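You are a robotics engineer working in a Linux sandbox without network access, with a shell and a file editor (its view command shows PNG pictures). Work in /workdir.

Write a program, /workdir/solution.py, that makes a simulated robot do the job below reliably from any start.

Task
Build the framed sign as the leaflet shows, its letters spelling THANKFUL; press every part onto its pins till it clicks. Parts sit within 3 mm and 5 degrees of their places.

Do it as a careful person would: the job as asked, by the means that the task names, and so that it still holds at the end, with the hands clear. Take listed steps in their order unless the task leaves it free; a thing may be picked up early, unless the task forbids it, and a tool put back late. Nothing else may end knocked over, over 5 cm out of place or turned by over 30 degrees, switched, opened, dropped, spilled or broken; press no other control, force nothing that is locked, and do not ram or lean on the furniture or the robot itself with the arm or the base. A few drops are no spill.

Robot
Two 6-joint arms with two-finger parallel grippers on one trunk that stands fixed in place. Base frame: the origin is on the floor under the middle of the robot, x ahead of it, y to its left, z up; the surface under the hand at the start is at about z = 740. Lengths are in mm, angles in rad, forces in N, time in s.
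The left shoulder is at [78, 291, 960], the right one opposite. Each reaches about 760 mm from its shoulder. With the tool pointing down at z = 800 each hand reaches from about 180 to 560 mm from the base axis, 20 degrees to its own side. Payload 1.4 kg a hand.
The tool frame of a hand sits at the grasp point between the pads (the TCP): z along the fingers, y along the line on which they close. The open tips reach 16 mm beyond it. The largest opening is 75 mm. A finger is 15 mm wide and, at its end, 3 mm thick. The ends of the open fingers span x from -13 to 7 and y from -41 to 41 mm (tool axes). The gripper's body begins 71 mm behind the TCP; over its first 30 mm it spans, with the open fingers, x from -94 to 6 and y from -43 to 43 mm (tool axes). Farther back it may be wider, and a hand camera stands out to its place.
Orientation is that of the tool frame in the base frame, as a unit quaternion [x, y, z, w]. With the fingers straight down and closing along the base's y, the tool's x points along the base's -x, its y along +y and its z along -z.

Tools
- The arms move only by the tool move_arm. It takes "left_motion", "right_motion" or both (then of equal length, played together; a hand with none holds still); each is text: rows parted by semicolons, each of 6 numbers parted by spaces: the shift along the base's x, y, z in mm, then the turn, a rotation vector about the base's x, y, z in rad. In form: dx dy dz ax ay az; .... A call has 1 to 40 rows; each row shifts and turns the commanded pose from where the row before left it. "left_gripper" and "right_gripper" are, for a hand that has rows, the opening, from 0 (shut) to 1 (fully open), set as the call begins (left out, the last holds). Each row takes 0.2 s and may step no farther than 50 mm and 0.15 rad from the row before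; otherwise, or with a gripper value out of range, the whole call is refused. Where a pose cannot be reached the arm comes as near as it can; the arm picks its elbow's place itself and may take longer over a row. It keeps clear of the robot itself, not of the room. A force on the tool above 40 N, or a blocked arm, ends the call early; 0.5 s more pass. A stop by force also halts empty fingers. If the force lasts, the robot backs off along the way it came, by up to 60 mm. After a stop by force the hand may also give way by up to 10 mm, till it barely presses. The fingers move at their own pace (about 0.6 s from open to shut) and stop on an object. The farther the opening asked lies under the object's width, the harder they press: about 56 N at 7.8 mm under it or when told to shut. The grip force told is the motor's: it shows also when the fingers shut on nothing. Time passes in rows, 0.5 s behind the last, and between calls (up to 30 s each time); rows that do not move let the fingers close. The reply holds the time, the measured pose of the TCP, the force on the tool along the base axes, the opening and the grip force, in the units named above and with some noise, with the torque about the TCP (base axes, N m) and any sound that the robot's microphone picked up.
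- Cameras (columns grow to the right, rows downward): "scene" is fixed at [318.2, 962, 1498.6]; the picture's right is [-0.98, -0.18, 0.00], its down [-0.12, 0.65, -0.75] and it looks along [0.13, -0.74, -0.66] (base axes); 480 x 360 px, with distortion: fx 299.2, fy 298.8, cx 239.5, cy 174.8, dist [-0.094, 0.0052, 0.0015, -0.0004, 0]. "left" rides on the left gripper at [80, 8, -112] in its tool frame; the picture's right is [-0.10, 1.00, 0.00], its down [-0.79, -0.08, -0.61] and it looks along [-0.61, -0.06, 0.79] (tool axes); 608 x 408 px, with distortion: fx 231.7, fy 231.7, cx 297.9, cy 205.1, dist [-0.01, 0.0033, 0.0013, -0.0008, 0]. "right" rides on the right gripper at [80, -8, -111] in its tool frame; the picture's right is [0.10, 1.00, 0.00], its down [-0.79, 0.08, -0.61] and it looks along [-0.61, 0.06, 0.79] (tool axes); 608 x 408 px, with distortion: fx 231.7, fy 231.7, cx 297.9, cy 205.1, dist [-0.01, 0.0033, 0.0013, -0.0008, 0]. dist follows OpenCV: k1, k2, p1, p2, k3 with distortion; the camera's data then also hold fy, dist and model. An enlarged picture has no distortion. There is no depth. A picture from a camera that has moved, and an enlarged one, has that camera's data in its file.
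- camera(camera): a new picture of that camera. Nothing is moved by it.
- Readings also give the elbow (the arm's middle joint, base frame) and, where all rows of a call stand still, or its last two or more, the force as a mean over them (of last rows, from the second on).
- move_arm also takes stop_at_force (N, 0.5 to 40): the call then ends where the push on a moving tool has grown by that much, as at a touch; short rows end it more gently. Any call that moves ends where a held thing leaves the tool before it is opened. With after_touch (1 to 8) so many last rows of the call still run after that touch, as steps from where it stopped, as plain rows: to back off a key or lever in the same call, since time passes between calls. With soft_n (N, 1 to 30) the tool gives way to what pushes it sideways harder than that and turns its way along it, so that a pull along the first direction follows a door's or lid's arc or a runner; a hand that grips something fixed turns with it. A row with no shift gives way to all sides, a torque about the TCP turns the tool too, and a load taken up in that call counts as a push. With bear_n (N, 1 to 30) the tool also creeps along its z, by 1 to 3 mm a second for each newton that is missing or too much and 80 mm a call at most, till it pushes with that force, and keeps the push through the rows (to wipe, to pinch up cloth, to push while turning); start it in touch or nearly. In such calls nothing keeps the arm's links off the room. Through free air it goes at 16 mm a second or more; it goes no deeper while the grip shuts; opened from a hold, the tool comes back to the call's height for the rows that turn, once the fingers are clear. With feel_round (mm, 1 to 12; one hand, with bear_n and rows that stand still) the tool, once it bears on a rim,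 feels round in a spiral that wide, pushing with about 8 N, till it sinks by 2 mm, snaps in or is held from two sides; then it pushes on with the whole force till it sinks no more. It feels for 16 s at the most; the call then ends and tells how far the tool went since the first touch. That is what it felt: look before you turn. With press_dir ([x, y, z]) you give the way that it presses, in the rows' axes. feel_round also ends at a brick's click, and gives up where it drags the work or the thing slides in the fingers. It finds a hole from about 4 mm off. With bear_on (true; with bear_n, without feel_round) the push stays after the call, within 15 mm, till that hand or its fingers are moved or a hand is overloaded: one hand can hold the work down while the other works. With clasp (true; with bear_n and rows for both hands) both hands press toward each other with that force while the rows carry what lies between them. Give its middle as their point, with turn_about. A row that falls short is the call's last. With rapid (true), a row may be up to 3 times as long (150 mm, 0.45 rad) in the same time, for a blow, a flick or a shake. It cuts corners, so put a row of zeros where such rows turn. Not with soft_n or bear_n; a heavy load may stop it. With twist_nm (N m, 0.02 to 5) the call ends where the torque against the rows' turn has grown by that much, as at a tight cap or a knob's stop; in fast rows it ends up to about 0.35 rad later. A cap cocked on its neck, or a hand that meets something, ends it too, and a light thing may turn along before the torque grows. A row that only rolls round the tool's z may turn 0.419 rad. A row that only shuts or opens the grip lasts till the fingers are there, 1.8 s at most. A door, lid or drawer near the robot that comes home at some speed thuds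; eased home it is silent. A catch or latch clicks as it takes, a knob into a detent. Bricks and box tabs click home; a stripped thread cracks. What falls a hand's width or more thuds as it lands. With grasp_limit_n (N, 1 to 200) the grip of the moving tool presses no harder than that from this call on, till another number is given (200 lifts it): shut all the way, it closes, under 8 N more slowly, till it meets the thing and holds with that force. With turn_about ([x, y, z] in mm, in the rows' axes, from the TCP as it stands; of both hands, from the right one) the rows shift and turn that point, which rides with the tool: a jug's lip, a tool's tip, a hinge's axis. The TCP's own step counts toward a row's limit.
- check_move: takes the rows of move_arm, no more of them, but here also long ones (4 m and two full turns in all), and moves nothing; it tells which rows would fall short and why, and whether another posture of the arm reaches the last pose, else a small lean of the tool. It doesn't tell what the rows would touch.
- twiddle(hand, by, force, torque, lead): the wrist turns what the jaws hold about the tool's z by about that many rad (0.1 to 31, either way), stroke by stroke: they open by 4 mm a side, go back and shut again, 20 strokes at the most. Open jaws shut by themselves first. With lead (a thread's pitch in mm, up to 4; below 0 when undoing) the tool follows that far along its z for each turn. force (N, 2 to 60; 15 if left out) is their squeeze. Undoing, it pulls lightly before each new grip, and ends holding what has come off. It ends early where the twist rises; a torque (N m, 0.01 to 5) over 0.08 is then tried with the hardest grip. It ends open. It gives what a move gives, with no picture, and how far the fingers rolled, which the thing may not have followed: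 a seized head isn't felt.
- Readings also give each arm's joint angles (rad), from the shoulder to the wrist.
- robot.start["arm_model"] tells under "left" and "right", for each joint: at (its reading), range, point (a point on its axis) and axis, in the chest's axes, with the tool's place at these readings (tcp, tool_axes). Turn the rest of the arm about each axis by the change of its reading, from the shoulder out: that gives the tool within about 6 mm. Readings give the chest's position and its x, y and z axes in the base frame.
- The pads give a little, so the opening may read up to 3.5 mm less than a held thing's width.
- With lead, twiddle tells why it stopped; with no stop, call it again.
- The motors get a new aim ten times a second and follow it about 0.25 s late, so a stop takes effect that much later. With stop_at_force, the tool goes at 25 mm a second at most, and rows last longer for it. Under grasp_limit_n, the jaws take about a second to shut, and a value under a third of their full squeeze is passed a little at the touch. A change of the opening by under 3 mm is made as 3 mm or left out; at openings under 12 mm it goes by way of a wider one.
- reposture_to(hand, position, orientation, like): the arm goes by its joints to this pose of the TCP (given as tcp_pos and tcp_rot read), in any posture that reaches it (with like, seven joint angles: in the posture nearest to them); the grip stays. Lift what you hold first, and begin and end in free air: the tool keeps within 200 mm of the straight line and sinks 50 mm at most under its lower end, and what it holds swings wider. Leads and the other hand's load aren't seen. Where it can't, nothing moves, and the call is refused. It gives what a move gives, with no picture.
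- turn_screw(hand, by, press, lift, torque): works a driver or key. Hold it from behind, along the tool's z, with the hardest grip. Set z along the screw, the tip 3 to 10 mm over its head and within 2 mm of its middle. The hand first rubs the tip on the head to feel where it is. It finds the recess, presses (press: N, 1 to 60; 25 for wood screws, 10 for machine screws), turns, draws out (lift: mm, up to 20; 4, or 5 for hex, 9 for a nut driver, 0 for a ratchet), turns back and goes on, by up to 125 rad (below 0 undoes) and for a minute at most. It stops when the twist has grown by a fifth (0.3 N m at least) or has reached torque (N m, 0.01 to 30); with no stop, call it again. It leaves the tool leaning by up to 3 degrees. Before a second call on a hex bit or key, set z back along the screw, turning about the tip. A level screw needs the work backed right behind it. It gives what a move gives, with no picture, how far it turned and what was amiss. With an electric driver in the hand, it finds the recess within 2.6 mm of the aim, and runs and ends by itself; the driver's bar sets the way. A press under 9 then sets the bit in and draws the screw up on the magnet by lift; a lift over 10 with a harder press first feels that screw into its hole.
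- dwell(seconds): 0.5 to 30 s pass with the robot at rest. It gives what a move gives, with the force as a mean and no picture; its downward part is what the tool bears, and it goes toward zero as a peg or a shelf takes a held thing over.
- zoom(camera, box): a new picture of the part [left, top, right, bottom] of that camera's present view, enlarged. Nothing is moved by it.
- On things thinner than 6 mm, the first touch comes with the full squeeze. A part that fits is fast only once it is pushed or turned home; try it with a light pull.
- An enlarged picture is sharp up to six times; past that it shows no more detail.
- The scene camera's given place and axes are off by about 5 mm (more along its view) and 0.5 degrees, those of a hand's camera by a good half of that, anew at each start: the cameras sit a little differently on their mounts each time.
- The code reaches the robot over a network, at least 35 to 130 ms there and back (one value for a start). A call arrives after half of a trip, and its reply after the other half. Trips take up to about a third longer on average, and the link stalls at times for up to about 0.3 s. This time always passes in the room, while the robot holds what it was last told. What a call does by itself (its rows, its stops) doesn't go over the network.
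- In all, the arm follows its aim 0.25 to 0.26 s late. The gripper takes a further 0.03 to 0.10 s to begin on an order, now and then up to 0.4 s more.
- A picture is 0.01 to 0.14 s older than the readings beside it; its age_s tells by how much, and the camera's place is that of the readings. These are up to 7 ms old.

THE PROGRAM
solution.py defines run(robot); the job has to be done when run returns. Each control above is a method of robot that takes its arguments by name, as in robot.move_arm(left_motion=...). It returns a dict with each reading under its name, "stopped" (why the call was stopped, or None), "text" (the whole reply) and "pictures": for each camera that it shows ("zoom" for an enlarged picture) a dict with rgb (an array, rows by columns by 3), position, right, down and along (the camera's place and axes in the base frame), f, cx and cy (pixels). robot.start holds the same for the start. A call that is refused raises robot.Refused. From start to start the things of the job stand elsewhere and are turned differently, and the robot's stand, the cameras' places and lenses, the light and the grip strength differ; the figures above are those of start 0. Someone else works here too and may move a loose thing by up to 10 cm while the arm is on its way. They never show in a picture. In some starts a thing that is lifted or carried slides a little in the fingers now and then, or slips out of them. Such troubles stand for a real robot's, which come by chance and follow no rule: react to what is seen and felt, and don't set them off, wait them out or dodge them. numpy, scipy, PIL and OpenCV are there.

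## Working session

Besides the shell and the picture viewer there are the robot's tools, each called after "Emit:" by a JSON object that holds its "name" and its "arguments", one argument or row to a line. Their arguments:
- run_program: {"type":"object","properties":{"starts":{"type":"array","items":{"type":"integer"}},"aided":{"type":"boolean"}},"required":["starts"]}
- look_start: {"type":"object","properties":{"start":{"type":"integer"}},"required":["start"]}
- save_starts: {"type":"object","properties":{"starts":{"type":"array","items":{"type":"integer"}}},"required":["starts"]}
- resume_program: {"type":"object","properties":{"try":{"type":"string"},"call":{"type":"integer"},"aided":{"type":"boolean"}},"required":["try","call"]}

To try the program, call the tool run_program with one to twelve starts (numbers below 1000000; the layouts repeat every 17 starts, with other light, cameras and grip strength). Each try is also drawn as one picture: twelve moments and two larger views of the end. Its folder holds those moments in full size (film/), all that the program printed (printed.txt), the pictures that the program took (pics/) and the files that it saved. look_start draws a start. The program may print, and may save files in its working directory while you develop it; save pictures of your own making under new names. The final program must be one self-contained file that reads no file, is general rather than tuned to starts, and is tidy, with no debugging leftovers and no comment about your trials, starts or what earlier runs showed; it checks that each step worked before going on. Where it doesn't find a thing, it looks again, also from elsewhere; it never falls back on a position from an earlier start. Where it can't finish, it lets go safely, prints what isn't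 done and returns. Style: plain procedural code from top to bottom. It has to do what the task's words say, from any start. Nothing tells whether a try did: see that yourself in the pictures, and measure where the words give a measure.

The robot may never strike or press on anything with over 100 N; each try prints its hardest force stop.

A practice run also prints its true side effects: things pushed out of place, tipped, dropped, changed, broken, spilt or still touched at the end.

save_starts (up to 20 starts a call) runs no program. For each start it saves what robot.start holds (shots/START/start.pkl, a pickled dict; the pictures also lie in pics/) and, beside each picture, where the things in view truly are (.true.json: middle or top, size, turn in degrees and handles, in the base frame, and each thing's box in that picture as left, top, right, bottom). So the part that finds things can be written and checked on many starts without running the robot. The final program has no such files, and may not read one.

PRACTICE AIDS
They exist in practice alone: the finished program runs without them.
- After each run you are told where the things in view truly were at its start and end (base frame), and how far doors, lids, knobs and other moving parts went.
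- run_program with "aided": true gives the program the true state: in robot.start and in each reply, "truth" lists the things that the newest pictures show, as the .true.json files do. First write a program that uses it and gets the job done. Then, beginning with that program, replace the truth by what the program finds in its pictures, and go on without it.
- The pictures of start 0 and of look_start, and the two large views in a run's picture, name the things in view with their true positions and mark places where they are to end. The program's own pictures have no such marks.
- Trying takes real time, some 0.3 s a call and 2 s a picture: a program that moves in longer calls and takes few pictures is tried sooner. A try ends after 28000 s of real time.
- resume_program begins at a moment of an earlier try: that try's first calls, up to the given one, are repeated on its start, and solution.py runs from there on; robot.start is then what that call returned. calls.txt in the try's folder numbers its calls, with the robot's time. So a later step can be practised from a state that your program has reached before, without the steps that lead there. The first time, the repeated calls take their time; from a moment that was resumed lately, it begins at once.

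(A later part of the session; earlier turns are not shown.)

Emit:
{"name": "run_program", "arguments": {
  "starts": [1,2,3,5,6,7,9,11,12,14,15,16],
  "aided": true
}}

```text
start 1: the program ran to its end; ended at 112 s after 127 calls; force stops 0; side effects: none; picture: runs/019_start1/film.png
truly, at the start (base frame, mm): sign board middle [511.0, 42.0, 751.0], turned -89.0 degrees; two-pin plank middle [546.0, 417.0, 749.0], turned -88.0 degrees; four-pin plank middle [749.0, 490.0, 749.0], turned 77.0 degrees; word plank middle [686.0, 112.0, 753.0], turned -96.0 degrees; long frame rail middle [410.0, 497.0, 753.0], turned -90.0 degrees; long frame rail middle [224.0, 307.0, 753.0], turned 110.0 degrees; short frame rail middle [558.0, -275.0, 753.0], turned 0.0 degrees; short frame rail middle [711.0, -332.0, 753.0], turned 95.0 degrees; t-shaped letter middle [659.0, -400.0, 745.0], turned -89.0 degrees; h-shaped letter middle [680.0, -175.0, 745.0], turned 174.0 degrees; a-shaped letter middle [371.0, -411.0, 745.0], turned 49.0 degrees; n-shaped letter middle [266.0, -142.0, 745.0], turned 64.0 degrees; k-shaped letter middle [418.0, -231.0, 745.0], turned -67.0 degrees; f-shaped letter middle [705.0, -506.0, 745.0], turned 156.0 degrees; u-shaped letter middle [290.0, 102.0, 745.0], turned -73.0 degrees; l-shaped letter middle [321.0, -240.0, 745.0], turned 74.0 degrees
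truly, at the end (base frame, mm): sign board middle [511.0, 42.0, 751.0], turned -89.0 degrees; two-pin plank middle [546.0, 417.0, 749.0], turned -88.0 degrees; four-pin plank middle [749.0, 490.0, 749.0], turned 77.0 degrees; word plank middle [686.0, 112.0, 753.0], turned -96.0 degrees; long frame rail middle [410.0, 497.0, 753.0], turned -90.0 degrees; long frame rail middle [224.0, 307.0, 753.0], turned 110.0 degrees; short frame rail middle [558.0, -275.0, 753.0], turned 0.0 degrees; short frame rail middle [711.0, -332.0, 753.0], turned 95.0 degrees; t-shaped letter middle [659.0, -400.0, 745.0], turned -89.0 degrees; a-shaped letter middle [371.0, -411.0, 745.0], turned 49.0 degrees; n-shaped letter middle [266.0, -142.0, 745.0], turned 64.0 degrees; k-shaped letter middle [418.0, -231.0, 745.0], turned -67.0 degrees; f-shaped letter middle [705.0, -506.0, 745.0], turned 156.0 degrees; u-shaped letter middle [290.0, 102.0, 745.0], turned -73.0 degrees; l-shaped letter middle [321.0, -240.0, 745.0], turned 74.0 degrees; olive sprig middle [359.0, 281.0, 745.0], turned 99.0 degrees
True []
real 287 s

start 2: the program ran to its end; ended at 295 s after 752 calls; force stops 0; side effects: none; picture: runs/019_start2/film.png
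truly, at the start (base frame, mm): sign board middle [427.0, 130.0, 751.0], turned -3.0 degrees; two-pin plank middle [561.0, 451.0, 749.0], turned -88.0 degrees; four-pin plank middle [672.0, 468.0, 749.0], turned -91.0 degrees; word plank middle [676.0, 116.0, 753.0], turned -90.0 degrees; long frame rail middle [285.0, 540.0, 753.0], turned 65.0 degrees; long frame rail middle [422.0, 536.0, 753.0], turned -99.0 degrees; short frame rail middle [481.0, -119.0, 753.0], turned 36.0 degrees; short frame rail middle [605.0, -221.0, 753.0], turned -5.0 degrees; t-shaped letter middle [304.0, -221.0, 745.0], turned -15.0 degrees; h-shaped letter middle [295.0, -295.0, 745.0], turned 163.0 degrees; a-shaped letter middle [613.0, -41.0, 745.0], turned -175.0 degrees; n-shaped letter middle [679.0, -298.0, 745.0], turned 19.0 degrees; k-shaped letter middle [557.0, -541.0, 745.0], turned 157.0 degrees; f-shaped letter middle [482.0, -458.0, 745.0], turned 121.0 degrees; u-shaped letter middle [307.0, -104.0, 745.0], turned 114.0 degrees; l-shaped letter middle [467.0, -355.0, 745.0], turned -150.0 degrees
truly, at the end (base frame, mm): sign board middle [427.0, 130.0, 751.0], turned -3.0 degrees; two-pin plank middle [561.0, 451.0, 749.0], turned -88.0 degrees; four-pin plank middle [672.0, 468.0, 749.0], turned -91.0 degrees; word plank middle [676.0, 116.0, 753.0], turned -90.0 degrees; long frame rail middle [285.0, 540.0, 753.0], turned 65.0 degrees; long frame rail middle [422.0, 536.0, 753.0], turned -99.0 degrees; short frame rail middle [481.0, -119.0, 753.0], turned 36.0 degrees; short frame rail middle [605.0, -221.0, 753.0], turned -5.0 degrees; t-shaped letter middle [304.0, -221.0, 745.0], turned -15.0 degrees; h-shaped letter middle [295.0, -295.0, 745.0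], turned 163.0 degrees; a-shaped letter middle [613.0, -41.0, 745.0], turned -175.0 degrees; n-shaped letter middle [679.0, -298.0, 745.0], turned 19.0 degrees; k-shaped letter middle [557.0, -541.0, 745.0], turned 157.0 degrees; f-shaped letter middle [482.0, -458.0, 745.0], turned 121.0 degrees; u-shaped letter middle [307.0, -104.0, 745.0], turned 114.0 degrees; l-shaped letter middle [467.0, -355.0, 745.0], turned -150.0 degrees
True []
real 965 s

start 3: the program ran to its end; ended at 107 s after 116 calls; force stops 0; side effects: none; picture: runs/019_start3/film.png
truly, at the start (base frame, mm): sign board middle [442.0, 19.0, 751.0], turned -88.0 degrees; two-pin plank middle [605.0, 375.0, 749.0], turned -90.0 degrees; four-pin plank middle [739.0, 396.0, 749.0], turned 87.0 degrees; word plank middle [735.0, -70.0, 753.0], turned -91.0 degrees; long frame rail middle [273.0, 279.0, 753.0], turned 91.0 degrees; long frame rail middle [534.0, 399.0, 753.0], turned -86.0 degrees; short frame rail middle [608.0, -325.0, 753.0], turned 0.0 degrees; short frame rail middle [667.0, -350.0, 753.0], turned 0.0 degrees; h-shaped letter middle [591.0, -492.0, 745.0], turned 135.0 degrees; a-shaped letter middle [524.0, -237.0, 745.0], turned 24.0 degrees; n-shaped letter middle [597.0, 21.0, 745.0], turned 126.0 degrees; k-shaped letter middle [338.0, -253.0, 745.0], turned 28.0 degrees; f-shaped letter middle [544.0, -379.0, 745.0], turned 135.0 degrees; u-shaped letter middle [434.0, -376.0, 745.0], turned -17.0 degrees; l-shaped letter middle [407.0, -285.0, 745.0], turned 119.0 degrees; olive sprig middle [446.0, 315.0, 745.0], turned -72.0 degrees
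truly, at the end (base frame, mm): sign board middle [442.0, 19.0, 751.0], turned -88.0 degrees; two-pin plank middle [605.0, 375.0, 749.0], turned -90.0 degrees; four-pin plank middle [739.0, 396.0, 749.0], turned 87.0 degrees; word plank middle [735.0, -70.0, 753.0], turned -91.0 degrees; long frame rail middle [273.0, 279.0, 753.0], turned 91.0 degrees; long frame rail middle [534.0, 399.0, 753.0], turned -86.0 degrees; short frame rail middle [608.0, -325.0, 753.0], turned 0.0 degrees; short frame rail middle [667.0, -350.0, 753.0], turned 0.0 degrees; t-shaped letter middle [661.0, -202.0, 745.0], turned -130.0 degrees; h-shaped letter middle [591.0, -492.0, 745.0], turned 135.0 degrees; a-shaped letter middle [524.0, -237.0, 745.0], turned 24.0 degrees; n-shaped letter middle [597.0, 21.0, 745.0], turned 126.0 degrees; k-shaped letter middle [338.0, -253.0, 745.0], turned 28.0 degrees; f-shaped letter middle [544.0, -379.0, 745.0], turned 135.0 degrees; u-shaped letter middle [434.0, -376.0, 745.0], turned -17.0 degrees; l-shaped letter middle [407.0, -285.0, 745.0], turned 119.0 degrees
True []
real 296 s

start 5: the program ran to its end; ended at 104 s after 126 calls; force stops 0; side effects: none; picture: runs/019_start5/film.png
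truly, at the start (base frame, mm): sign board middle [500.0, 0.0, 751.0], turned -90.0 degrees; two-pin plank middle [536.0, 424.0, 749.0], turned -92.0 degrees; four-pin plank middle [640.0, 442.0, 749.0], turned -87.0 degrees; word plank middle [691.0, -59.0, 753.0], turned -96.0 degrees; long frame rail middle [460.0, 364.0, 753.0], turned 91.0 degrees; long frame rail middle [310.0, 404.0, 753.0], turned -90.0 degrees; short frame rail middle [683.0, -263.0, 753.0], turned -99.0 degrees; short frame rail middle [392.0, -620.0, 753.0], turned 117.0 degrees; t-shaped letter middle [718.0, -399.0, 745.0], turned -28.0 degrees; h-shaped letter middle [536.0, -465.0, 745.0], turned -119.0 degrees; a-shaped letter middle [390.0, -387.0, 745.0], turned 79.0 degrees; n-shaped letter middle [459.0, -371.0, 745.0], turned -166.0 degrees; k-shaped letter middle [407.0, -263.0, 745.0], turned -12.0 degrees; f-shaped letter middle [322.0, -117.0, 745.0], turned 106.0 degrees; u-shaped letter middle [312.0, -395.0, 745.0], turned 147.0 degrees; l-shaped letter middle [590.0, -346.0, 745.0], turned -145.0 degrees
truly, at the end (base frame, mm): sign board middle [500.0, 0.0, 751.0], turned -90.0 degrees; two-pin plank middle [536.0, 424.0, 749.0], turned -92.0 degrees; four-pin plank middle [640.0, 442.0, 749.0], turned -87.0 degrees; word plank middle [691.0, -59.0, 753.0], turned -96.0 degrees; long frame rail middle [460.0, 364.0, 753.0], turned 91.0 degrees; long frame rail middle [310.0, 404.0, 753.0], turned -90.0 degrees; short frame rail middle [683.0, -263.0, 753.0], turned -99.0 degrees; short frame rail middle [392.0, -620.0, 753.0], turned 117.0 degrees; t-shaped letter middle [718.0, -399.0, 745.0], turned -28.0 degrees; h-shaped letter middle [536.0, -465.0, 745.0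], turned -119.0 degrees; a-shaped letter middle [390.0, -387.0, 745.0], turned 79.0 degrees; n-shaped letter middle [459.0, -371.0, 745.0], turned -166.0 degrees; k-shaped letter middle [407.0, -263.0, 745.0], turned -12.0 degrees; f-shaped letter middle [322.0, -117.0, 745.0], turned 106.0 degrees; u-shaped letter middle [312.0, -395.0, 745.0], turned 147.0 degrees; l-shaped letter middle [590.0, -346.0, 745.0], turned -145.0 degrees
True []
real 286 s

start 6: the program ran to its end; ended at 98 s after 109 calls; force stops 0; side effects: none; picture: runs/019_start6/film.png
truly, at the start (base frame, mm): sign board middle [500.0, -100.0, 751.0], turned -90.0 degrees; two-pin plank middle [591.0, 264.0, 749.0], turned -90.0 degrees; four-pin plank middle [728.0, 323.0, 749.0], turned -67.0 degrees; word plank middle [695.0, -63.0, 753.0], turned -86.0 degrees; long frame rail middle [320.0, 404.0, 753.0], turned 108.0 degrees; long frame rail middle [451.0, 360.0, 753.0], turned 87.0 degrees; short frame rail middle [562.0, -429.0, 753.0], turned 7.0 degrees; short frame rail middle [736.0, -547.0, 753.0], turned -167.0 degrees; t-shaped letter middle [478.0, -381.0, 745.0], turned -153.0 degrees; h-shaped letter middle [508.0, -577.0, 745.0], turned 77.0 degrees; a-shaped letter middle [571.0, -687.0, 745.0], turned 4.0 degrees; n-shaped letter middle [309.0, -191.0, 745.0], turned -152.0 degrees; k-shaped letter middle [463.0, -462.0, 745.0], turned -151.0 degrees; f-shaped letter middle [718.0, -356.0, 745.0], turned 6.0 degrees; u-shaped letter middle [334.0, -338.0, 745.0], turned 102.0 degrees; l-shaped letter middle [677.0, -286.0, 745.0], turned -43.0 degrees
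truly, at the end (base frame, mm): sign board middle [500.0, -100.0, 751.0], turned -90.0 degrees; two-pin plank middle [591.0, 264.0, 749.0], turned -90.0 degrees; four-pin plank middle [728.0, 323.0, 749.0], turned -67.0 degrees; word plank middle [695.0, -63.0, 753.0], turned -86.0 degrees; long frame rail middle [320.0, 404.0, 753.0], turned 108.0 degrees; long frame rail middle [451.0, 360.0, 753.0], turned 87.0 degrees; short frame rail middle [562.0, -429.0, 753.0], turned 7.0 degrees; short frame rail middle [736.0, -547.0, 753.0], turned -167.0 degrees; t-shaped letter middle [478.0, -381.0, 745.0], turned -153.0 degrees; h-shaped letter middle [508.0, -577.0, 745.0], turned 77.0 degrees; a-shaped letter middle [571.0, -687.0, 745.0], turned 4.0 degrees; k-shaped letter middle [463.0, -462.0, 745.0], turned -151.0 degrees; f-shaped letter middle [718.0, -356.0, 745.0], turned 6.0 degrees; u-shaped letter middle [334.0, -338.0, 745.0], turned 102.0 degrees; l-shaped letter middle [677.0, -286.0, 745.0], turned -43.0 degrees; olive sprig middle [309.0, 115.0, 745.0], turned -111.0 degrees
True []
real 230 s

start 7: the program ran to its end; ended at 107 s after 113 calls; force stops 0; side effects: none; picture: runs/019_start7/film.png
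truly, at the start (base frame, mm): sign board middle [388.0, -47.0, 751.0], turned -10.0 degrees; two-pin plank middle [565.0, 358.0, 749.0], turned -92.0 degrees; four-pin plank middle [666.0, 322.0, 749.0], turned -90.0 degrees; word plank middle [654.0, -16.0, 753.0], turned -100.0 degrees; long frame rail middle [325.0, 382.0, 753.0], turned 122.0 degrees; long frame rail middle [488.0, 390.0, 753.0], turned -91.0 degrees; short frame rail middle [321.0, -331.0, 753.0], turned 6.0 degrees; short frame rail middle [746.0, -319.0, 753.0], turned 172.0 degrees; t-shaped letter middle [426.0, -489.0, 745.0], turned -110.0 degrees; h-shaped letter middle [522.0, -481.0, 745.0], turned -119.0 degrees; a-shaped letter middle [246.0, -413.0, 745.0], turned 73.0 degrees; n-shaped letter middle [533.0, -319.0, 745.0], turned -173.0 degrees; k-shaped letter middle [431.0, -679.0, 745.0], turned -7.0 degrees; f-shaped letter middle [651.0, -348.0, 745.0], turned 80.0 degrees; u-shaped letter middle [399.0, -364.0, 745.0], turned -50.0 degrees; l-shaped letter middle [575.0, -246.0, 745.0], turned -40.0 degrees
truly, at the end (base frame, mm): sign board middle [388.0, -47.0, 751.0], turned -10.0 degrees; two-pin plank middle [565.0, 358.0, 749.0], turned -92.0 degrees; four-pin plank middle [666.0, 322.0, 749.0], turned -90.0 degrees; word plank middle [654.0, -16.0, 753.0], turned -100.0 degrees; long frame rail middle [325.0, 382.0, 753.0], turned 122.0 degrees; long frame rail middle [488.0, 390.0, 753.0], turned -91.0 degrees; short frame rail middle [321.0, -331.0, 753.0], turned 6.0 degrees; short frame rail middle [746.0, -319.0, 753.0], turned 172.0 degrees; t-shaped letter middle [426.0, -489.0, 745.0], turned -110.0 degrees; h-shaped letter middle [522.0, -481.0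, 745.0], turned -119.0 degrees; a-shaped letter middle [246.0, -413.0, 745.0], turned 73.0 degrees; n-shaped letter middle [533.0, -319.0, 745.0], turned -173.0 degrees; k-shaped letter middle [431.0, -679.0, 745.0], turned -7.0 degrees; f-shaped letter middle [651.0, -348.0, 745.0], turned 80.0 degrees; u-shaped letter middle [399.0, -364.0, 745.0], turned -50.0 degrees; l-shaped letter middle [575.0, -246.0, 745.0], turned -40.0 degrees
True []
real 292 s

start 9: the program did not end by itself; ended at 5208 s after 14151 calls; force stops 0; side effects: none; picture: runs/019_start9/film.png
truly, at the start (base frame, mm): sign board middle [415.0, -37.0, 751.0], turned -164.0 degrees; two-pin plank middle [508.0, 331.0, 749.0], turned -91.0 degrees; four-pin plank middle [624.0, 291.0, 749.0], turned 89.0 degrees; word plank middle [702.0, -77.0, 753.0], turned -89.0 degrees; long frame rail middle [312.0, 462.0, 753.0], turned 94.0 degrees; long frame rail middle [397.0, 433.0, 753.0], turned -87.0 degrees; short frame rail middle [473.0, -378.0, 753.0], turned 0.0 degrees; short frame rail middle [596.0, -330.0, 753.0], turned 2.0 degrees; t-shaped letter middle [313.0, -448.0, 745.0], turned 70.0 degrees; h-shaped letter middle [527.0, -375.0, 745.0], turned 143.0 degrees; a-shaped letter middle [677.0, -354.0, 745.0], turned -62.0 degrees; n-shaped letter middle [386.0, -356.0, 745.0], turned -111.0 degrees; k-shaped letter middle [534.0, -249.0, 745.0], turned 103.0 degrees; u-shaped letter middle [410.0, -289.0, 745.0], turned -101.0 degrees; l-shaped letter middle [245.0, -611.0, 745.0], turned -137.0 degrees; olive sprig middle [393.0, 233.0, 745.0], turned 175.0 degrees
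truly, at the end (base frame, mm): sign board middle [415.0, -37.0, 751.0], turned -164.0 degrees; two-pin plank middle [508.0, 331.0, 749.0], turned -91.0 degrees; four-pin plank middle [624.0, 291.0, 749.0], turned 89.0 degrees; word plank middle [702.0, -77.0, 753.0], turned -89.0 degrees; long frame rail middle [312.0, 462.0, 753.0], turned 94.0 degrees; long frame rail middle [397.0, 433.0, 753.0], turned -87.0 degrees; short frame rail middle [473.0, -378.0, 753.0], turned 0.0 degrees; short frame rail middle [596.0, -330.0, 753.0], turned 2.0 degrees; t-shaped letter middle [313.0, -448.0, 745.0], turned 70.0 degrees; h-shaped letter middle [527.0, -375.0, 745.0], turned 143.0 degrees; a-shaped letter middle [677.0, -354.0, 745.0], turned -62.0 degrees; n-shaped letter middle [386.0, -356.0, 745.0], turned -111.0 degrees; k-shaped letter middle [534.0, -249.0, 745.0], turned 103.0 degrees; f-shaped letter middle [705.0, -279.0, 745.0], turned 13.0 degrees; u-shaped letter middle [410.0, -289.0, 745.0], turned -101.0 degrees; olive sprig middle [393.0, 233.0, 745.0], turned 175.0 degrees

start 11: the program ran to its end; ended at 87 s after 101 calls; force stops 0; side effects: none; picture: runs/019_start11/film.png
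truly, at the start (base frame, mm): sign board middle [519.0, 109.0, 751.0], turned -90.0 degrees; two-pin plank middle [565.0, 510.0, 749.0], turned -93.0 degrees; four-pin plank middle [718.0, 490.0, 749.0], turned -103.0 degrees; word plank middle [700.0, 61.0, 753.0], turned -84.0 degrees; long frame rail middle [256.0, 366.0, 753.0], turned 108.0 degrees; long frame rail middle [473.0, 563.0, 753.0], turned -93.0 degrees; short frame rail middle [435.0, -109.0, 753.0], turned -93.0 degrees; short frame rail middle [641.0, -414.0, 753.0], turned 5.0 degrees; t-shaped letter middle [291.0, -249.0, 745.0], turned -86.0 degrees; h-shaped letter middle [426.0, -520.0, 745.0], turned -141.0 degrees; a-shaped letter middle [682.0, -156.0, 745.0], turned 66.0 degrees; n-shaped letter middle [321.0, 62.0, 745.0], turned 116.0 degrees; k-shaped letter middle [777.0, -233.0, 745.0], turned 112.0 degrees; f-shaped letter middle [608.0, -150.0, 745.0], turned -166.0 degrees; u-shaped letter middle [370.0, -314.0, 745.0], turned -52.0 degrees; l-shaped letter middle [542.0, -303.0, 745.0], turned 15.0 degrees
truly, at the end (base frame, mm): sign board middle [519.0, 109.0, 751.0], turned -90.0 degrees; two-pin plank middle [565.0, 510.0, 749.0], turned -93.0 degrees; four-pin plank middle [718.0, 490.0, 749.0], turned -103.0 degrees; word plank middle [700.0, 61.0, 753.0], turned -84.0 degrees; long frame rail middle [256.0, 366.0, 753.0], turned 108.0 degrees; long frame rail middle [473.0, 563.0, 753.0], turned -93.0 degrees; short frame rail middle [435.0, -109.0, 753.0], turned -93.0 degrees; short frame rail middle [641.0, -414.0, 753.0], turned 5.0 degrees; t-shaped letter middle [291.0, -249.0, 745.0], turned -86.0 degrees; h-shaped letter middle [426.0, -520.0, 745.0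], turned -141.0 degrees; a-shaped letter middle [682.0, -156.0, 745.0], turned 66.0 degrees; n-shaped letter middle [321.0, 62.0, 745.0], turned 116.0 degrees; k-shaped letter middle [777.0, -233.0, 745.0], turned 112.0 degrees; f-shaped letter middle [608.0, -150.0, 745.0], turned -166.0 degrees; u-shaped letter middle [370.0, -314.0, 745.0], turned -52.0 degrees; l-shaped letter middle [542.0, -303.0, 745.0], turned 15.0 degrees
True []
real 243 s

start 12: the program ran to its end; ended at 86 s after 106 calls; force stops 0; side effects: none; picture: runs/019_start12/film.png
truly, at the start (base frame, mm): sign board middle [508.0, 95.0, 751.0], turned -89.0 degrees; two-pin plank middle [269.0, 464.0, 749.0], turned 105.0 degrees; four-pin plank middle [725.0, 459.0, 749.0], turned -85.0 degrees; word plank middle [666.0, 98.0, 753.0], turned -89.0 degrees; long frame rail middle [392.0, 456.0, 753.0], turned -87.0 degrees; long frame rail middle [462.0, 492.0, 753.0], turned -85.0 degrees; short frame rail middle [687.0, -328.0, 753.0], turned -4.0 degrees; short frame rail middle [546.0, -284.0, 753.0], turned -1.0 degrees; t-shaped letter middle [374.0, -144.0, 745.0], turned 26.0 degrees; h-shaped letter middle [386.0, -300.0, 745.0], turned -131.0 degrees; a-shaped letter middle [619.0, -251.0, 745.0], turned -106.0 degrees; n-shaped letter middle [291.0, -118.0, 745.0], turned 134.0 degrees; k-shaped letter middle [290.0, -510.0, 745.0], turned -136.0 degrees; f-shaped letter middle [447.0, -163.0, 745.0], turned 142.0 degrees; u-shaped letter middle [348.0, -18.0, 745.0], turned 126.0 degrees; l-shaped letter middle [639.0, -552.0, 745.0], turned 147.0 degrees
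truly, at the end (base frame, mm): sign board middle [508.0, 95.0, 751.0], turned -89.0 degrees; two-pin plank middle [269.0, 464.0, 749.0], turned 105.0 degrees; four-pin plank middle [725.0, 459.0, 749.0], turned -85.0 degrees; word plank middle [666.0, 98.0, 753.0], turned -89.0 degrees; long frame rail middle [392.0, 456.0, 753.0], turned -87.0 degrees; long frame rail middle [462.0, 492.0, 753.0], turned -85.0 degrees; short frame rail middle [687.0, -328.0, 753.0], turned -4.0 degrees; short frame rail middle [546.0, -284.0, 753.0], turned -1.0 degrees; t-shaped letter middle [374.0, -144.0, 745.0], turned 26.0 degrees; h-shaped letter middle [386.0, -300.0, 745.0], turned -131.0 degrees; a-shaped letter middle [619.0, -251.0, 745.0], turned -106.0 degrees; n-shaped letter middle [291.0, -118.0, 745.0], turned 134.0 degrees; k-shaped letter middle [290.0, -510.0, 745.0], turned -136.0 degrees; f-shaped letter middle [447.0, -163.0, 745.0], turned 142.0 degrees; u-shaped letter middle [348.0, -18.0, 745.0], turned 126.0 degrees; l-shaped letter middle [639.0, -552.0, 745.0], turned 147.0 degrees
True []
real 256 s

start 14: the program did not end by itself; ended at 9900 s after 27451 calls; force stops 0; side effects: none; picture: runs/019_start14/film.png
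truly, at the start (base frame, mm): sign board middle [432.0, -5.0, 751.0], turned 8.0 degrees; two-pin plank middle [542.0, 403.0, 749.0], turned -88.0 degrees; four-pin plank middle [638.0, 369.0, 749.0], turned -96.0 degrees; word plank middle [688.0, 6.0, 753.0], turned -91.0 degrees; long frame rail middle [246.0, 506.0, 753.0], turned -107.0 degrees; long frame rail middle [458.0, 342.0, 753.0], turned -95.0 degrees; short frame rail middle [542.0, -290.0, 753.0], turned -11.0 degrees; short frame rail middle [610.0, -348.0, 753.0], turned -1.0 degrees; t-shaped letter middle [729.0, -390.0, 745.0], turned 119.0 degrees; h-shaped letter middle [424.0, -176.0, 745.0], turned 119.0 degrees; a-shaped letter middle [439.0, -416.0, 745.0], turned 176.0 degrees; n-shaped letter middle [418.0, -271.0, 745.0], turned 53.0 degrees; k-shaped letter middle [438.0, -547.0, 745.0], turned -166.0 degrees; f-shaped letter middle [636.0, -514.0, 745.0], turned -99.0 degrees; u-shaped letter middle [348.0, -191.0, 745.0], turned 167.0 degrees; l-shaped letter middle [770.0, -302.0, 745.0], turned 4.0 degrees
truly, at the end (base frame, mm): sign board middle [432.0, -5.0, 751.0], turned 8.0 degrees; two-pin plank middle [542.0, 403.0, 749.0], turned -88.0 degrees; four-pin plank middle [638.0, 369.0, 749.0], turned -96.0 degrees; word plank middle [688.0, 6.0, 753.0], turned -91.0 degrees; long frame rail middle [246.0, 506.0, 753.0], turned -107.0 degrees; long frame rail middle [458.0, 342.0, 753.0], turned -95.0 degrees; short frame rail middle [542.0, -290.0, 753.0], turned -11.0 degrees; short frame rail middle [610.0, -348.0, 753.0], turned -1.0 degrees; t-shaped letter middle [729.0, -390.0, 745.0], turned 119.0 degrees; h-shaped letter middle [424.0, -176.0, 745.0], turned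 119.0 degrees; a-shaped letter middle [439.0, -416.0, 745.0], turned 176.0 degrees; n-shaped letter middle [418.0, -271.0, 745.0], turned 53.0 degrees; k-shaped letter middle [438.0, -547.0, 745.0], turned -166.0 degrees; f-shaped letter middle [636.0, -514.0, 745.0], turned -99.0 degrees; u-shaped letter middle [348.0, -191.0, 745.0], turned 167.0 degrees; l-shaped letter middle [770.0, -302.0, 745.0], turned 4.0 degrees

start 15: the program ran to its end; ended at 89 s after 112 calls; force stops 0; side effects: none; picture: runs/019_start15/film.png
truly, at the start (base frame, mm): sign board middle [501.0, 7.0, 751.0], turned -92.0 degrees; two-pin plank middle [538.0, 385.0, 749.0], turned -94.0 degrees; four-pin plank middle [679.0, 461.0, 749.0], turned 79.0 degrees; word plank middle [668.0, -11.0, 753.0], turned -91.0 degrees; long frame rail middle [261.0, 363.0, 753.0], turned -100.0 degrees; long frame rail middle [473.0, 396.0, 753.0], turned -89.0 degrees; short frame rail middle [528.0, -346.0, 753.0], turned 2.0 degrees; short frame rail middle [585.0, -332.0, 753.0], turned 7.0 degrees; t-shaped letter middle [300.0, -397.0, 745.0], turned -91.0 degrees; h-shaped letter middle [662.0, -223.0, 745.0], turned 10.0 degrees; a-shaped letter middle [515.0, -500.0, 745.0], turned 51.0 degrees; n-shaped letter middle [647.0, -401.0, 745.0], turned 84.0 degrees; k-shaped letter middle [769.0, -325.0, 745.0], turned -89.0 degrees; f-shaped letter middle [368.0, -431.0, 745.0], turned 176.0 degrees; u-shaped letter middle [329.0, -41.0, 745.0], turned -55.0 degrees; l-shaped letter middle [342.0, -208.0, 745.0], turned -52.0 degrees
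truly, at the end (base frame, mm): sign board middle [501.0, 7.0, 751.0], turned -92.0 degrees; two-pin plank middle [538.0, 385.0, 749.0], turned -94.0 degrees; four-pin plank middle [679.0, 461.0, 749.0], turned 79.0 degrees; word plank middle [668.0, -11.0, 753.0], turned -91.0 degrees; long frame rail middle [261.0, 363.0, 753.0], turned -100.0 degrees; long frame rail middle [473.0, 396.0, 753.0], turned -89.0 degrees; short frame rail middle [528.0, -346.0, 753.0], turned 2.0 degrees; short frame rail middle [585.0, -332.0, 753.0], turned 7.0 degrees; h-shaped letter middle [662.0, -223.0, 745.0], turned 10.0 degrees; a-shaped letter middle [515.0, -500.0, 745.0], turned 51.0 degrees; n-shaped letter middle [647.0, -401.0, 745.0], turned 84.0 degrees; k-shaped letter middle [769.0, -325.0, 745.0], turned -89.0 degrees; f-shaped letter middle [368.0, -431.0, 745.0], turned 176.0 degrees; u-shaped letter middle [329.0, -41.0, 745.0], turned -55.0 degrees; l-shaped letter middle [342.0, -208.0, 745.0], turned -52.0 degrees; olive sprig middle [388.0, 250.0, 745.0], turned 147.0 degrees
True []
real 233 s

start 16: the program ran to its end; ended at 246 s after 225 calls; force stops 0; side effects: none; picture: runs/019_start16/film.png
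truly, at the start (base frame, mm): sign board middle [505.0, 8.0, 751.0], turned -92.0 degrees; two-pin plank middle [552.0, 365.0, 749.0], turned -87.0 degrees; four-pin plank middle [637.0, 415.0, 749.0], turned -89.0 degrees; word plank middle [676.0, 9.0, 753.0], turned -92.0 degrees; long frame rail middle [262.0, 210.0, 753.0], turned -112.0 degrees; long frame rail middle [311.0, 533.0, 753.0], turned 175.0 degrees; short frame rail middle [564.0, -307.0, 753.0], turned -1.0 degrees; short frame rail middle [611.0, -325.0, 753.0], turned 0.0 degrees; t-shaped letter middle [284.0, 4.0, 745.0], turned -89.0 degrees; h-shaped letter middle [662.0, -488.0, 745.0], turned -69.0 degrees; a-shaped letter middle [335.0, -104.0, 745.0], turned 25.0 degrees; n-shaped letter middle [689.0, -290.0, 745.0], turned -128.0 degrees; k-shaped letter middle [262.0, -409.0, 745.0], turned 123.0 degrees; f-shaped letter middle [776.0, -324.0, 745.0], turned -42.0 degrees; u-shaped letter middle [441.0, -278.0, 745.0], turned -176.0 degrees; l-shaped letter middle [502.0, -352.0, 745.0], turned 97.0 degrees
truly, at the end (base frame, mm): sign board middle [505.0, 8.0, 751.0], turned -92.0 degrees; two-pin plank middle [552.0, 365.0, 749.0], turned -87.0 degrees; four-pin plank middle [637.0, 415.0, 749.0], turned -89.0 degrees; word plank middle [676.0, 9.0, 753.0], turned -92.0 degrees; long frame rail middle [262.0, 210.0, 753.0], turned -112.0 degrees; long frame rail middle [311.0, 533.0, 753.0], turned 175.0 degrees; short frame rail middle [564.0, -307.0, 753.0], turned -1.0 degrees; short frame rail middle [611.0, -325.0, 753.0], turned 0.0 degrees; t-shaped letter middle [284.0, 4.0, 745.0], turned -89.0 degrees; h-shaped letter middle [662.0, -488.0, 745.0], turned -69.0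 degrees; a-shaped letter middle [335.0, -104.0, 745.0], turned 25.0 degrees; n-shaped letter middle [689.0, -290.0, 745.0], turned -128.0 degrees; k-shaped letter middle [262.0, -409.0, 745.0], turned 123.0 degrees; f-shaped letter middle [776.0, -324.0, 745.0], turned -42.0 degrees; u-shaped letter middle [441.0, -278.0, 745.0], turned -176.0 degrees; l-shaped letter middle [502.0, -352.0, 745.0], turned 97.0 degrees
True []
real 452 s
```

```bash
cd /workdir; du -sh runs/019_*; df -h . | tail -1; for s in 9 14; do echo == $s; ls runs/019_start$s | head; head -c 100000 runs/019_start$s/trace.txt | grep -n "" | sed -n '1,400p' | cut -c1-170 | tail -n 25; done
```

```text
46M	runs/019_start1
38M	runs/019_start11
34M	runs/019_start12
7.6G	runs/019_start14
45M	runs/019_start15
71M	runs/019_start16
344M	runs/019_start2
44M	runs/019_start3
54M	runs/019_start5
36M	runs/019_start6
40M	runs/019_start7
4.1G	runs/019_start9
/dev/vda        252G   15G   67G  19% /
== 9
calls.txt
film
film.png
pics
printed.txt
solution.py
trace.txt
376:717 t77 best_fit word plank (701.9 -75.3 743.0 -89.0d) s0.97 m0.95 n518 lead 1.08
377:719 t77 best_fit word plank (701.9 -75.3 743.0 -89.0d) s0.98 m0.95 n518 lead 1.09
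378:721 t77 best_fit word plank (702.0 -75.2 742.9 -89.0d) s0.98 m0.95 n483 lead 1.08
379:723 t77 best_fit word plank (701.9 -75.3 743.0 -89.0d) s0.97 m0.95 n518 lead 1.05
380:725 t77 best_fit word plank (702.0 -75.2 742.9 -89.0d) s0.98 m0.95 n497 lead 1.06
381:727 t77 best_fit word plank (701.9 -75.3 743.0 -89.0d) s0.97 m0.96 n518 lead 1.08
382:729 t77 best_fit word plank (701.9 -75.3 743.0 -89.0d) s0.98 m0.96 n518 lead 1.07
383:731 t77 best_fit word plank (701.9 -75.3 743.0 -89.0d) s0.98 m0.96 n516 lead 1.09
384:733 t77 best_fit word plank (702.0 -75.2 742.9 -89.0d) s0.98 m0.95 n488 lead 1.08
385:735 t77 best_fit word plank (701.9 -75.3 743.0 -89.0d) s0.97 m0.95 n518 lead 1.07
386:737 t77 best_fit word plank (701.9 -75.3 743.0 -89.0d) s0.98 m0.95 n518 lead 1.07
387:739 t77 best_fit word plank (701.9 -75.3 743.0 -89.0d) s0.97 m0.95 n518 lead 1.07
388:741 t77 best_fit word plank (701.9 -75.3 743.0 -89.0d) s0.97 m0.95 n518 lead 1.06
389:743 t77 best_fit word plank (702.0 -75.3 743.0 -89.0d) s0.97 m0.94 n497 lead 1.07
390:745 t77 best_fit word plank (702.0 -75.3 743.0 -89.0d) s0.97 m0.95 n504 lead 1.06
391:747 t77 best_fit word plank (701.9 -75.3 743.0 -89.0d) s0.98 m0.96 n518 lead 1.08
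392:749 t77 best_fit word plank (701.9 -75.3 743.0 -89.0d) s0.97 m0.95 n518 lead 1.06
393:751 t77 best_fit word plank (702.0 -75.2 742.9 -89.0d) s0.98 m0.96 n476 lead 1.09
394:753 t77 best_fit word plank (702.0 -75.3 743.0 -89.0d) s0.98 m0.95 n517 lead 1.07
395:755 t77 best_fit word plank (702.0 -75.3 743.0 -89.0d) s0.97 m0.94 n499 lead 1.06
396:757 t77 best_fit word plank (701.9 -75.3 743.0 -89.0d) s0.98 m0.95 n514 lead 1.08
397:759 t77 best_fit word plank (701.9 -75.3 743.0 -89.0d) s0.98 m0.95 n518 lead 1.06
398:761 t77 best_fit word plank (702.0 -75.3 743.0 -89.0d) s0.98 m0.96 n518 lead 1.08
399:763 t77 best_fit word plank (702.0 -75.3 743.0 -89.0d) s0.98 m0.95 n518 lead 1.07
400:765 t77 best_fit word plank (702.1 -75.3 743.0 -89.0d) s0.97 m0.95 n477 lead 1.08
== 14
calls.txt
film
film.png
pics
printed.txt
solution.py
trace.txt
376:704 t98 best_fit word plank (687.7 7.6 738.9 -90.6d) s1.00 m1.00 n179 lead 1.41
377:706 t98 best_fit word plank (687.7 7.6 738.9 -90.6d) s1.00 m1.00 n181 lead 1.61
378:708 t98 best_fit word plank (687.7 7.6 738.9 -90.6d) s1.00 m1.00 n178 lead 1.62
379:710 t98 best_fit word plank (687.6 7.6 738.9 -90.6d) s1.00 m1.00 n179 lead 1.49
380:712 t98 best_fit word plank (687.6 7.6 738.9 -90.6d) s1.00 m1.00 n174 lead 1.50
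381:714 t98 best_fit word plank (687.6 7.6 738.9 -90.6d) s1.00 m1.00 n178 lead 1.54
382:716 t98 best_fit word plank (687.6 7.6 738.9 -90.6d) s1.00 m1.00 n174 lead 1.50
383:718 t98 best_fit word plank (687.6 7.6 738.9 -90.6d) s1.00 m1.00 n172 lead 1.56
384:720 t98 best_fit word plank (687.6 7.6 738.9 -90.6d) s1.00 m1.00 n170 lead 1.57
385:722 t98 best_fit word plank (687.6 7.6 738.9 -90.6d) s1.00 m1.00 n175 lead 1.52
386:724 t98 best_fit word plank (687.6 7.6 738.9 -90.6d) s1.00 m1.00 n176 lead 1.48
387:726 t98 best_fit word plank (687.6 7.6 738.9 -90.6d) s1.00 m1.00 n172 lead 1.63
388:728 t98 best_fit word plank (687.6 7.6 738.9 -90.6d) s1.00 m1.00 n175 lead 1.48
389:730 t98 best_fit word plank (687.6 7.6 738.9 -90.6d) s1.00 m1.00 n172 lead 1.50
390:732 t98 best_fit word plank (687.6 7.6 738.9 -90.6d) s1.00 m1.00 n171 lead 1.23
391:734 t98 best_fit word plank (687.6 7.6 738.9 -90.6d) s1.00 m1.00 n175 lead 1.50
392:736 t98 best_fit word plank (687.6 7.6 738.9 -90.6d) s1.00 m1.00 n176 lead 1.49
393:738 t98 best_fit word plank (687.6 7.6 738.9 -90.6d) s1.00 m1.00 n178 lead 1.19
394:740 t98 best_fit word plank (687.6 7.6 738.9 -90.6d) s1.00 m1.00 n181 lead 1.22
395:742 t98 best_fit word plank (687.6 7.6 738.9 -90.6d) s1.00 m1.00 n174 lead 1.49
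396:744 t98 best_fit word plank (687.6 7.6 738.9 -90.6d) s1.00 m1.00 n176 lead 1.47
397:746 t98 best_fit word plank (687.6 7.6 738.9 -90.6d) s1.00 m1.00 n180 lead 1.54
398:748 t98 best_fit word plank (687.6 7.6 738.9 -90.6d) s1.00 m1.00 n177 lead 1.24
399:750 t98 best_fit word plank (687.6 7.6 738.9 -90.6d) s1.00 m1.00 n174 lead 1.51
400:752 t98 best_fit word plank (687.6 7.6 738.9 -90.6d) s1.00 m1.00 n172 lead 1.57
```

```bash
cd /workdir; grep -v best_fit runs/019_start2/trace.txt | cut -c1-220 | head -70; grep best_fit runs/019_start2/trace.txt | awk '{print $4,$5}' | sort | uniq -c | sort -rn | head -5; echo; grep -v best_fit runs/019_start16/trace.txt | cut -c1-200 | sed -n 20,75p
```

```text
4 t5 calibrate_mount left True [3.78 1.35 -2.19 | 0.24 0.16 -0.09]
6 t7 board_outline (438.7 115.7 743.6 176.1d)
8 t7 calibrate_arms 1 [0.07] 0.07
10 t10 board_outline (429.7 126.7 739.4 176.3d)
12 t10 calibrate_arms 2 [0.56 0.64] 0.60
14 t14 board_outline (428.6 125.7 740.2 177.2d)
16 t14 calibrate_arms 3 [0.42 0.8  0.91] 0.80
18 t20 board_outline (426.2 129.9 743.5 176.7d)
20 t20 calibrate_arms 4 [0.67 1.17 1.68 2.04] 1.43
34 t22 take_stock left ['top plank', 'bottom plank', 'word plank', 'long rail', 'long rail', 'short rail', 'short rail', 'A', 'N', 'K', 'F', 'L', 'heart'] [[431.0, -60.0, 635.0], [416.0, 456.0, 16117.0], [678.0, 429.0, 2
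34 t22 calibrate_arms 9 [0.68 1.19 1.7  1.98] 0.48
45 t29 take_stock left ['top plank', 'bottom plank', 'word plank', 'long rail', 'long rail', 'A', 'N', 'K', 'F', 'heart'] [[683.0, -303.0, 1024.0], [572.0, 333.0, 15346.0], [675.0, 357.0, 15941.0], [769.0, 210.0, 91243.0
45 t29 calibrate_arms 12 [1.77 1.78 1.84 1.91] 0.73
55 t35 take_stock left ['long rail', 'long rail', 'N', 'K', 'F'] [[788.0, 389.0, 2371.0], [795.0, 96.0, 29345.0]]
55 t35 calibrate_arms 17 [1.49 1.54 1.75 2.07] 1.08
60 t41 take_stock left ['long rail', 'long rail', 'N', 'K', 'F'] [[327.0, 641.0, 6683.0], [426.0, 525.0, 14163.0], [790.0, 294.0, 28064.0]]
60 t41 calibrate_arms 18 [1.48 1.53 1.85 2.03] 0.96
67 t45 take_stock left ['long rail', 'N', 'K', 'F'] [[410.0, 419.0, 3047.0], [440.0, 601.0, 6415.0], [788.0, 191.0, 38509.0]]
67 t45 calibrate_arms 19 [1.56 1.82 2.08 2.35] 1.22
71 t54 calibrate_mount right True [-3.24 -0.95 -1.91 | -0.09 0.04 0.08]
73 t56 board_outline (428.7 167.4 761.9 -0.3d)
75 t56 calibrate_arms 20 [1.56 1.8  2.12 2.34] 1.06
77 t59 board_outline (427.5 128.7 739.5 177.4d)
79 t59 calibrate_arms 21 [1.56 1.8  2.1  2.34] 0.92
81 t63 board_outline (425.8 131.4 741.3 177.6d)
83 t63 calibrate_arms 22 [1.56 1.81 2.11 2.34] 0.83
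85 t66 board_outline (427.4 130.0 741.7 177.2d)
87 t66 calibrate_arms 23 [1.57 1.79 2.1  2.33] 0.94
92 t70 take_stock right ['long rail', 'K'] [[404.0, 424.0, 1257.0]]
92 t70 calibrate_arms 27 [1.69 1.69 2.28 2.33] 0.94
96 t74 take_stock right ['long rail', 'K'] [[401.0, 409.0, 1127.0], [806.0, -5.0, 3540.0]]
96 t74 calibrate_arms 31 [1.72 1.92 2.28 2.6 ] 0.64
101 t78 take_stock right ['long rail'] [[783.0, 36.0, 12388.0], [625.0, -666.0, 90432.0]]
101 t78 calibrate_arms 33 [1.82 2.02 2.25 2.72] 0.62
103 t82 take_stock right ['long rail'] [[661.0, -603.0, 1233.0], [370.0, -722.0, 123080.0]]
103 t82 calibrate_arms 33 [1.82 2.02 2.25 2.72] 0.62
105 t85 take_stock right ['board', 'long rail'] [[756.0, 3.0, 1945.0], [304.0, -715.0, 113437.0]]
105 t85 calibrate_arms 26 [0.77 0.96 1.45 2.35] 0.51
112 t92 take_stock left ['board', 'long rail'] [[806.0, 281.0, 47741.0], [397.0, 132.0, 91401.0]]
116 t97 take_stock left ['long rail'] [[720.0, 106.0, 320.0], [757.0, 34.0, 20864.0]]
120 t101 take_stock left ['long rail'] [[422.0, 528.0, 14452.0]]
742 t105 take_stock left ['long rail'] [[598.0, -49.0, 350.0], [636.0, 381.0, 1054.0], [599.0, 91.0, 7688.0], [795.0, 180.0, 62862.0]]
746 t288 take_stock left ['long rail'] [[638.0, 457.0, 2673.0], [790.0, 174.0, 71064.0]]
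748 t291 take_stock left ['long rail'] [[596.0, 34.0, 1917.0], [799.0, 223.0, 82246.0]]
752 t294 take_stock left [] []
752 t294 board (426.7 131.5 740.0 -3.1d)
752 t294 top plank (558.8 449.6 740.0 -88.7d)
752 t294 bottom plank (669.4 466.7 740.0 -91.5d)
752 t294 word plank (669.8 115.4 740.0 -89.9d)
752 t294 long rail (282.5 539.7 740.0 64.8d)
752 t294 long rail (420.4 534.7 740.0 80.8d)
752 t294 short rail (478.4 -119.1 740.0 125.6d)
752 t294 short rail (602.9 -220.2 740.0 85.1d)
752 t294 T (302.1 -219.3 740.0 -14.4d)
752 t294 H (293.5 -293.7 740.0 -16.7d)
752 t294 A (609.3 -40.9 740.0 -175.3d)
752 t294 N (676.2 -298.0 740.0 19.2d)
752 t294 K (555.5 -541.1 740.0 156.9d)
752 t294 F (479.5 -458.3 740.0 121.3d)
752 t294 U (304.9 -102.5 740.0 114.1d)
752 t294 L (464.3 -354.8 740.0 -150.1d)
752 t294 left sprig (411.7 315.5 740.0 13.4d)
752 t294 right sprig (384.4 -279.0 740.0 105.2d)
752 t294 heart (698.4 -114.6 740.0 127.1d)
752 t294 left [-0.18 -0.65  0.56  2.04 -0.46 -1.51 -0.   -0.25 -0.43 -1.05  0.01 -0.  ] [8.67 4.14 -1.25 | -0.27 -0.38 -0.05] [-0.55 0.11 0.09 | 0.04 0.30 -0.02]
752 t294 right [ 0.16  0.76  0.5   4.28 -0.49  2.68  0.   -0.09 -0.42 -0.5  -0.03 -0.  ] [18.59 -1.69 1.29 | -0.16 -0.66 0.04] [-0.12 0.01 -0.06 | 0.02 0.08 0.02]
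    310 word plank
     12 short rail
      3 long rail
      2 top plank
      2 bottom plank

68 t56 calibrate_mount right True [-1.08 -1.62 0.37 | 0.06 0.13 -0.01]
70 t58 board_outline (515.3 12.6 744.4 88.5d)
72 t58 calibrate_arms 16 [1.51 2.11 2.44 2.5 ] 1.00
74 t62 board_outline (507.4 9.9 738.1 87.3d)
76 t62 calibrate_arms 17 [1.5  2.12 2.43 2.49] 1.02
78 t65 board_outline (505.1 11.0 740.1 87.7d)
80 t65 calibrate_arms 18 [1.51 2.11 2.44 2.5 ] 1.00
82 t68 board_outline (506.6 9.0 741.1 87.2d)
84 t68 calibrate_arms 19 [1.51 2.11 2.43 2.49] 0.98
92 t72 take_stock right ['long rail', 'K', 'right sprig'] [[778.0, -175.0, 4125.0]]
92 t72 calibrate_arms 27 [1.75 2.25 2.48 2.53] 0.81
96 t78 take_stock right ['long rail', 'K', 'right sprig'] [[807.0, -104.0, 23150.0]]
96 t78 calibrate_arms 29 [1.73 2.29 2.44 2.49] 0.81
100 t82 take_stock right ['long rail', 'K', 'right sprig'] [[466.0, -539.0, 1469.0], [668.0, -742.0, 27065.0], [797.0, -65.0, 27862.0]]
100 t82 calibrate_arms 32 [1.68 2.28 2.42 2.49] 0.84
103 t86 take_stock right ['long rail', 'K'] [[770.0, -191.0, 2030.0], [362.0, -772.0, 84027.0]]
103 t86 calibrate_arms 33 [1.68 2.29 2.43 2.49] 0.80
108 t90 take_stock right ['long rail'] [[782.0, -108.0, 22867.0], [317.0, -771.0, 74885.0]]
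108 t90 calibrate_arms 35 [1.64 2.26 2.44 2.5 ] 0.85
112 t95 take_stock right ['long rail'] [[795.0, -67.0, 23993.0]]
117 t104 take_stock left ['long rail'] [[788.0, 120.0, 13205.0], [594.0, 42.0, 27652.0]]
119 t107 take_stock left ['long rail', 'short rail'] [[804.0, 27.0, 50755.0]]
123 t110 take_stock left ['long rail', 'short rail'] [[776.0, 189.0, 5002.0], [420.0, 528.0, 5255.0], [414.0, 715.0, 18319.0]]
125 t114 take_stock left ['long rail', 'short rail'] [[607.0, 715.0, 8887.0]]
132 t116 take_stock left ['board', 'long rail', 'short rail'] [[787.0, 186.0, 8333.0], [347.0, 534.0, 9237.0], [300.0, 715.0, 21662.0]]
135 t121 take_stock left ['board', 'long rail', 'short rail'] [[468.0, 518.0, 3222.0], [403.0, 715.0, 21021.0]]
143 t125 take_stock left ['board', 'long rail', 'short rail'] [[244.0, 537.0, 6530.0], [326.0, 715.0, 20283.0], [487.0, 97.0, 53362.0]]
150 t134 take_stock right ['board', 'long rail', 'short rail', 'N'] [[710.0, -290.0, 514.0], [579.0, 109.0, 34319.0], [799.0, -25.0, 49582.0]]
152 t140 take_stock right ['board', 'long rail', 'short rail', 'N'] [[556.0, -771.0, 37978.0]]
154 t143 take_stock right ['board', 'long rail', 'short rail', 'N'] [[345.0, -767.0, 79207.0]]
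163 t148 take_stock left ['short rail', 'N'] [[564.0, -218.0, 901.0], [442.0, 715.0, 28771.0]]
165 t154 take_stock left ['short rail', 'N'] [[634.0, 714.0, 5844.0], [254.0, 715.0, 7450.0]]
169 t157 take_stock left ['short rail', 'N'] [[792.0, 159.0, 16427.0], [588.0, 715.0, 17184.0]]
174 t161 take_stock left ['short rail', 'N'] [[569.0, -234.0, 3034.0], [800.0, 63.0, 25012.0]]
176 t165 take_stock left ['short rail', 'N'] [[782.0, 61.0, 25842.0]]
179 t172 take_stock right ['short rail', 'N'] [[501.0, -742.0, 65959.0]]
182 t176 take_stock right ['short rail', 'N'] [[674.0, -717.0, 5342.0], [573.0, -355.0, 10481.0], [264.0, -770.0, 32570.0]]
186 t179 take_stock right ['short rail'] [[574.0, -330.0, 12352.0], [781.0, -142.0, 18896.0], [594.0, -760.0, 59945.0]]
191 t183 take_stock right ['short rail'] [[576.0, -231.0, 3233.0], [794.0, -56.0, 23930.0]]
194 t188 take_stock right ['short rail'] [[574.0, -220.0, 4591.0], [777.0, -70.0, 28639.0]]
199 t194 take_stock right ['short rail'] [[565.0, -243.0, 2402.0], [503.0, -152.0, 20134.0], [792.0, -162.0, 25832.0]]
204 t202 take_stock left ['short rail'] [[570.0, -281.0, 12356.0], [806.0, 36.0, 51395.0]]
207 t212 take_stock right ['short rail'] [[605.0, 109.0, 14833.0], [785.0, -45.0, 27268.0]]
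212 t219 take_stock left ['short rail'] [[407.0, 715.0, 18411.0]]
214 t222 take_stock left ['short rail'] [[594.0, 714.0, 9264.0]]
216 t227 take_stock left ['short rail'] [[287.0, 714.0, 9425.0]]
218 t234 take_stock left ['short rail'] [[789.0, 116.0, 13497.0], [591.0, 30.0, 31319.0]]
221 t242 take_stock right ['short rail'] [[609.0, -771.0, 41631.0]]
225 t245 take_stock right [] []
225 t245 board (500.6 7.7 740.0 -92.6d)
225 t245 top plank (552.6 365.1 740.0 -87.5d)
225 t245 bottom plank (637.4 414.1 740.0 -88.9d)
225 t245 word plank (675.1 8.1 740.0 -92.5d)
225 t245 long rail (261.4 211.5 740.0 67.7d)
225 t245 long rail (308.0 533.3 740.0 175.3d)
225 t245 short rail (610.4 -324.8 740.0 89.9d)
```

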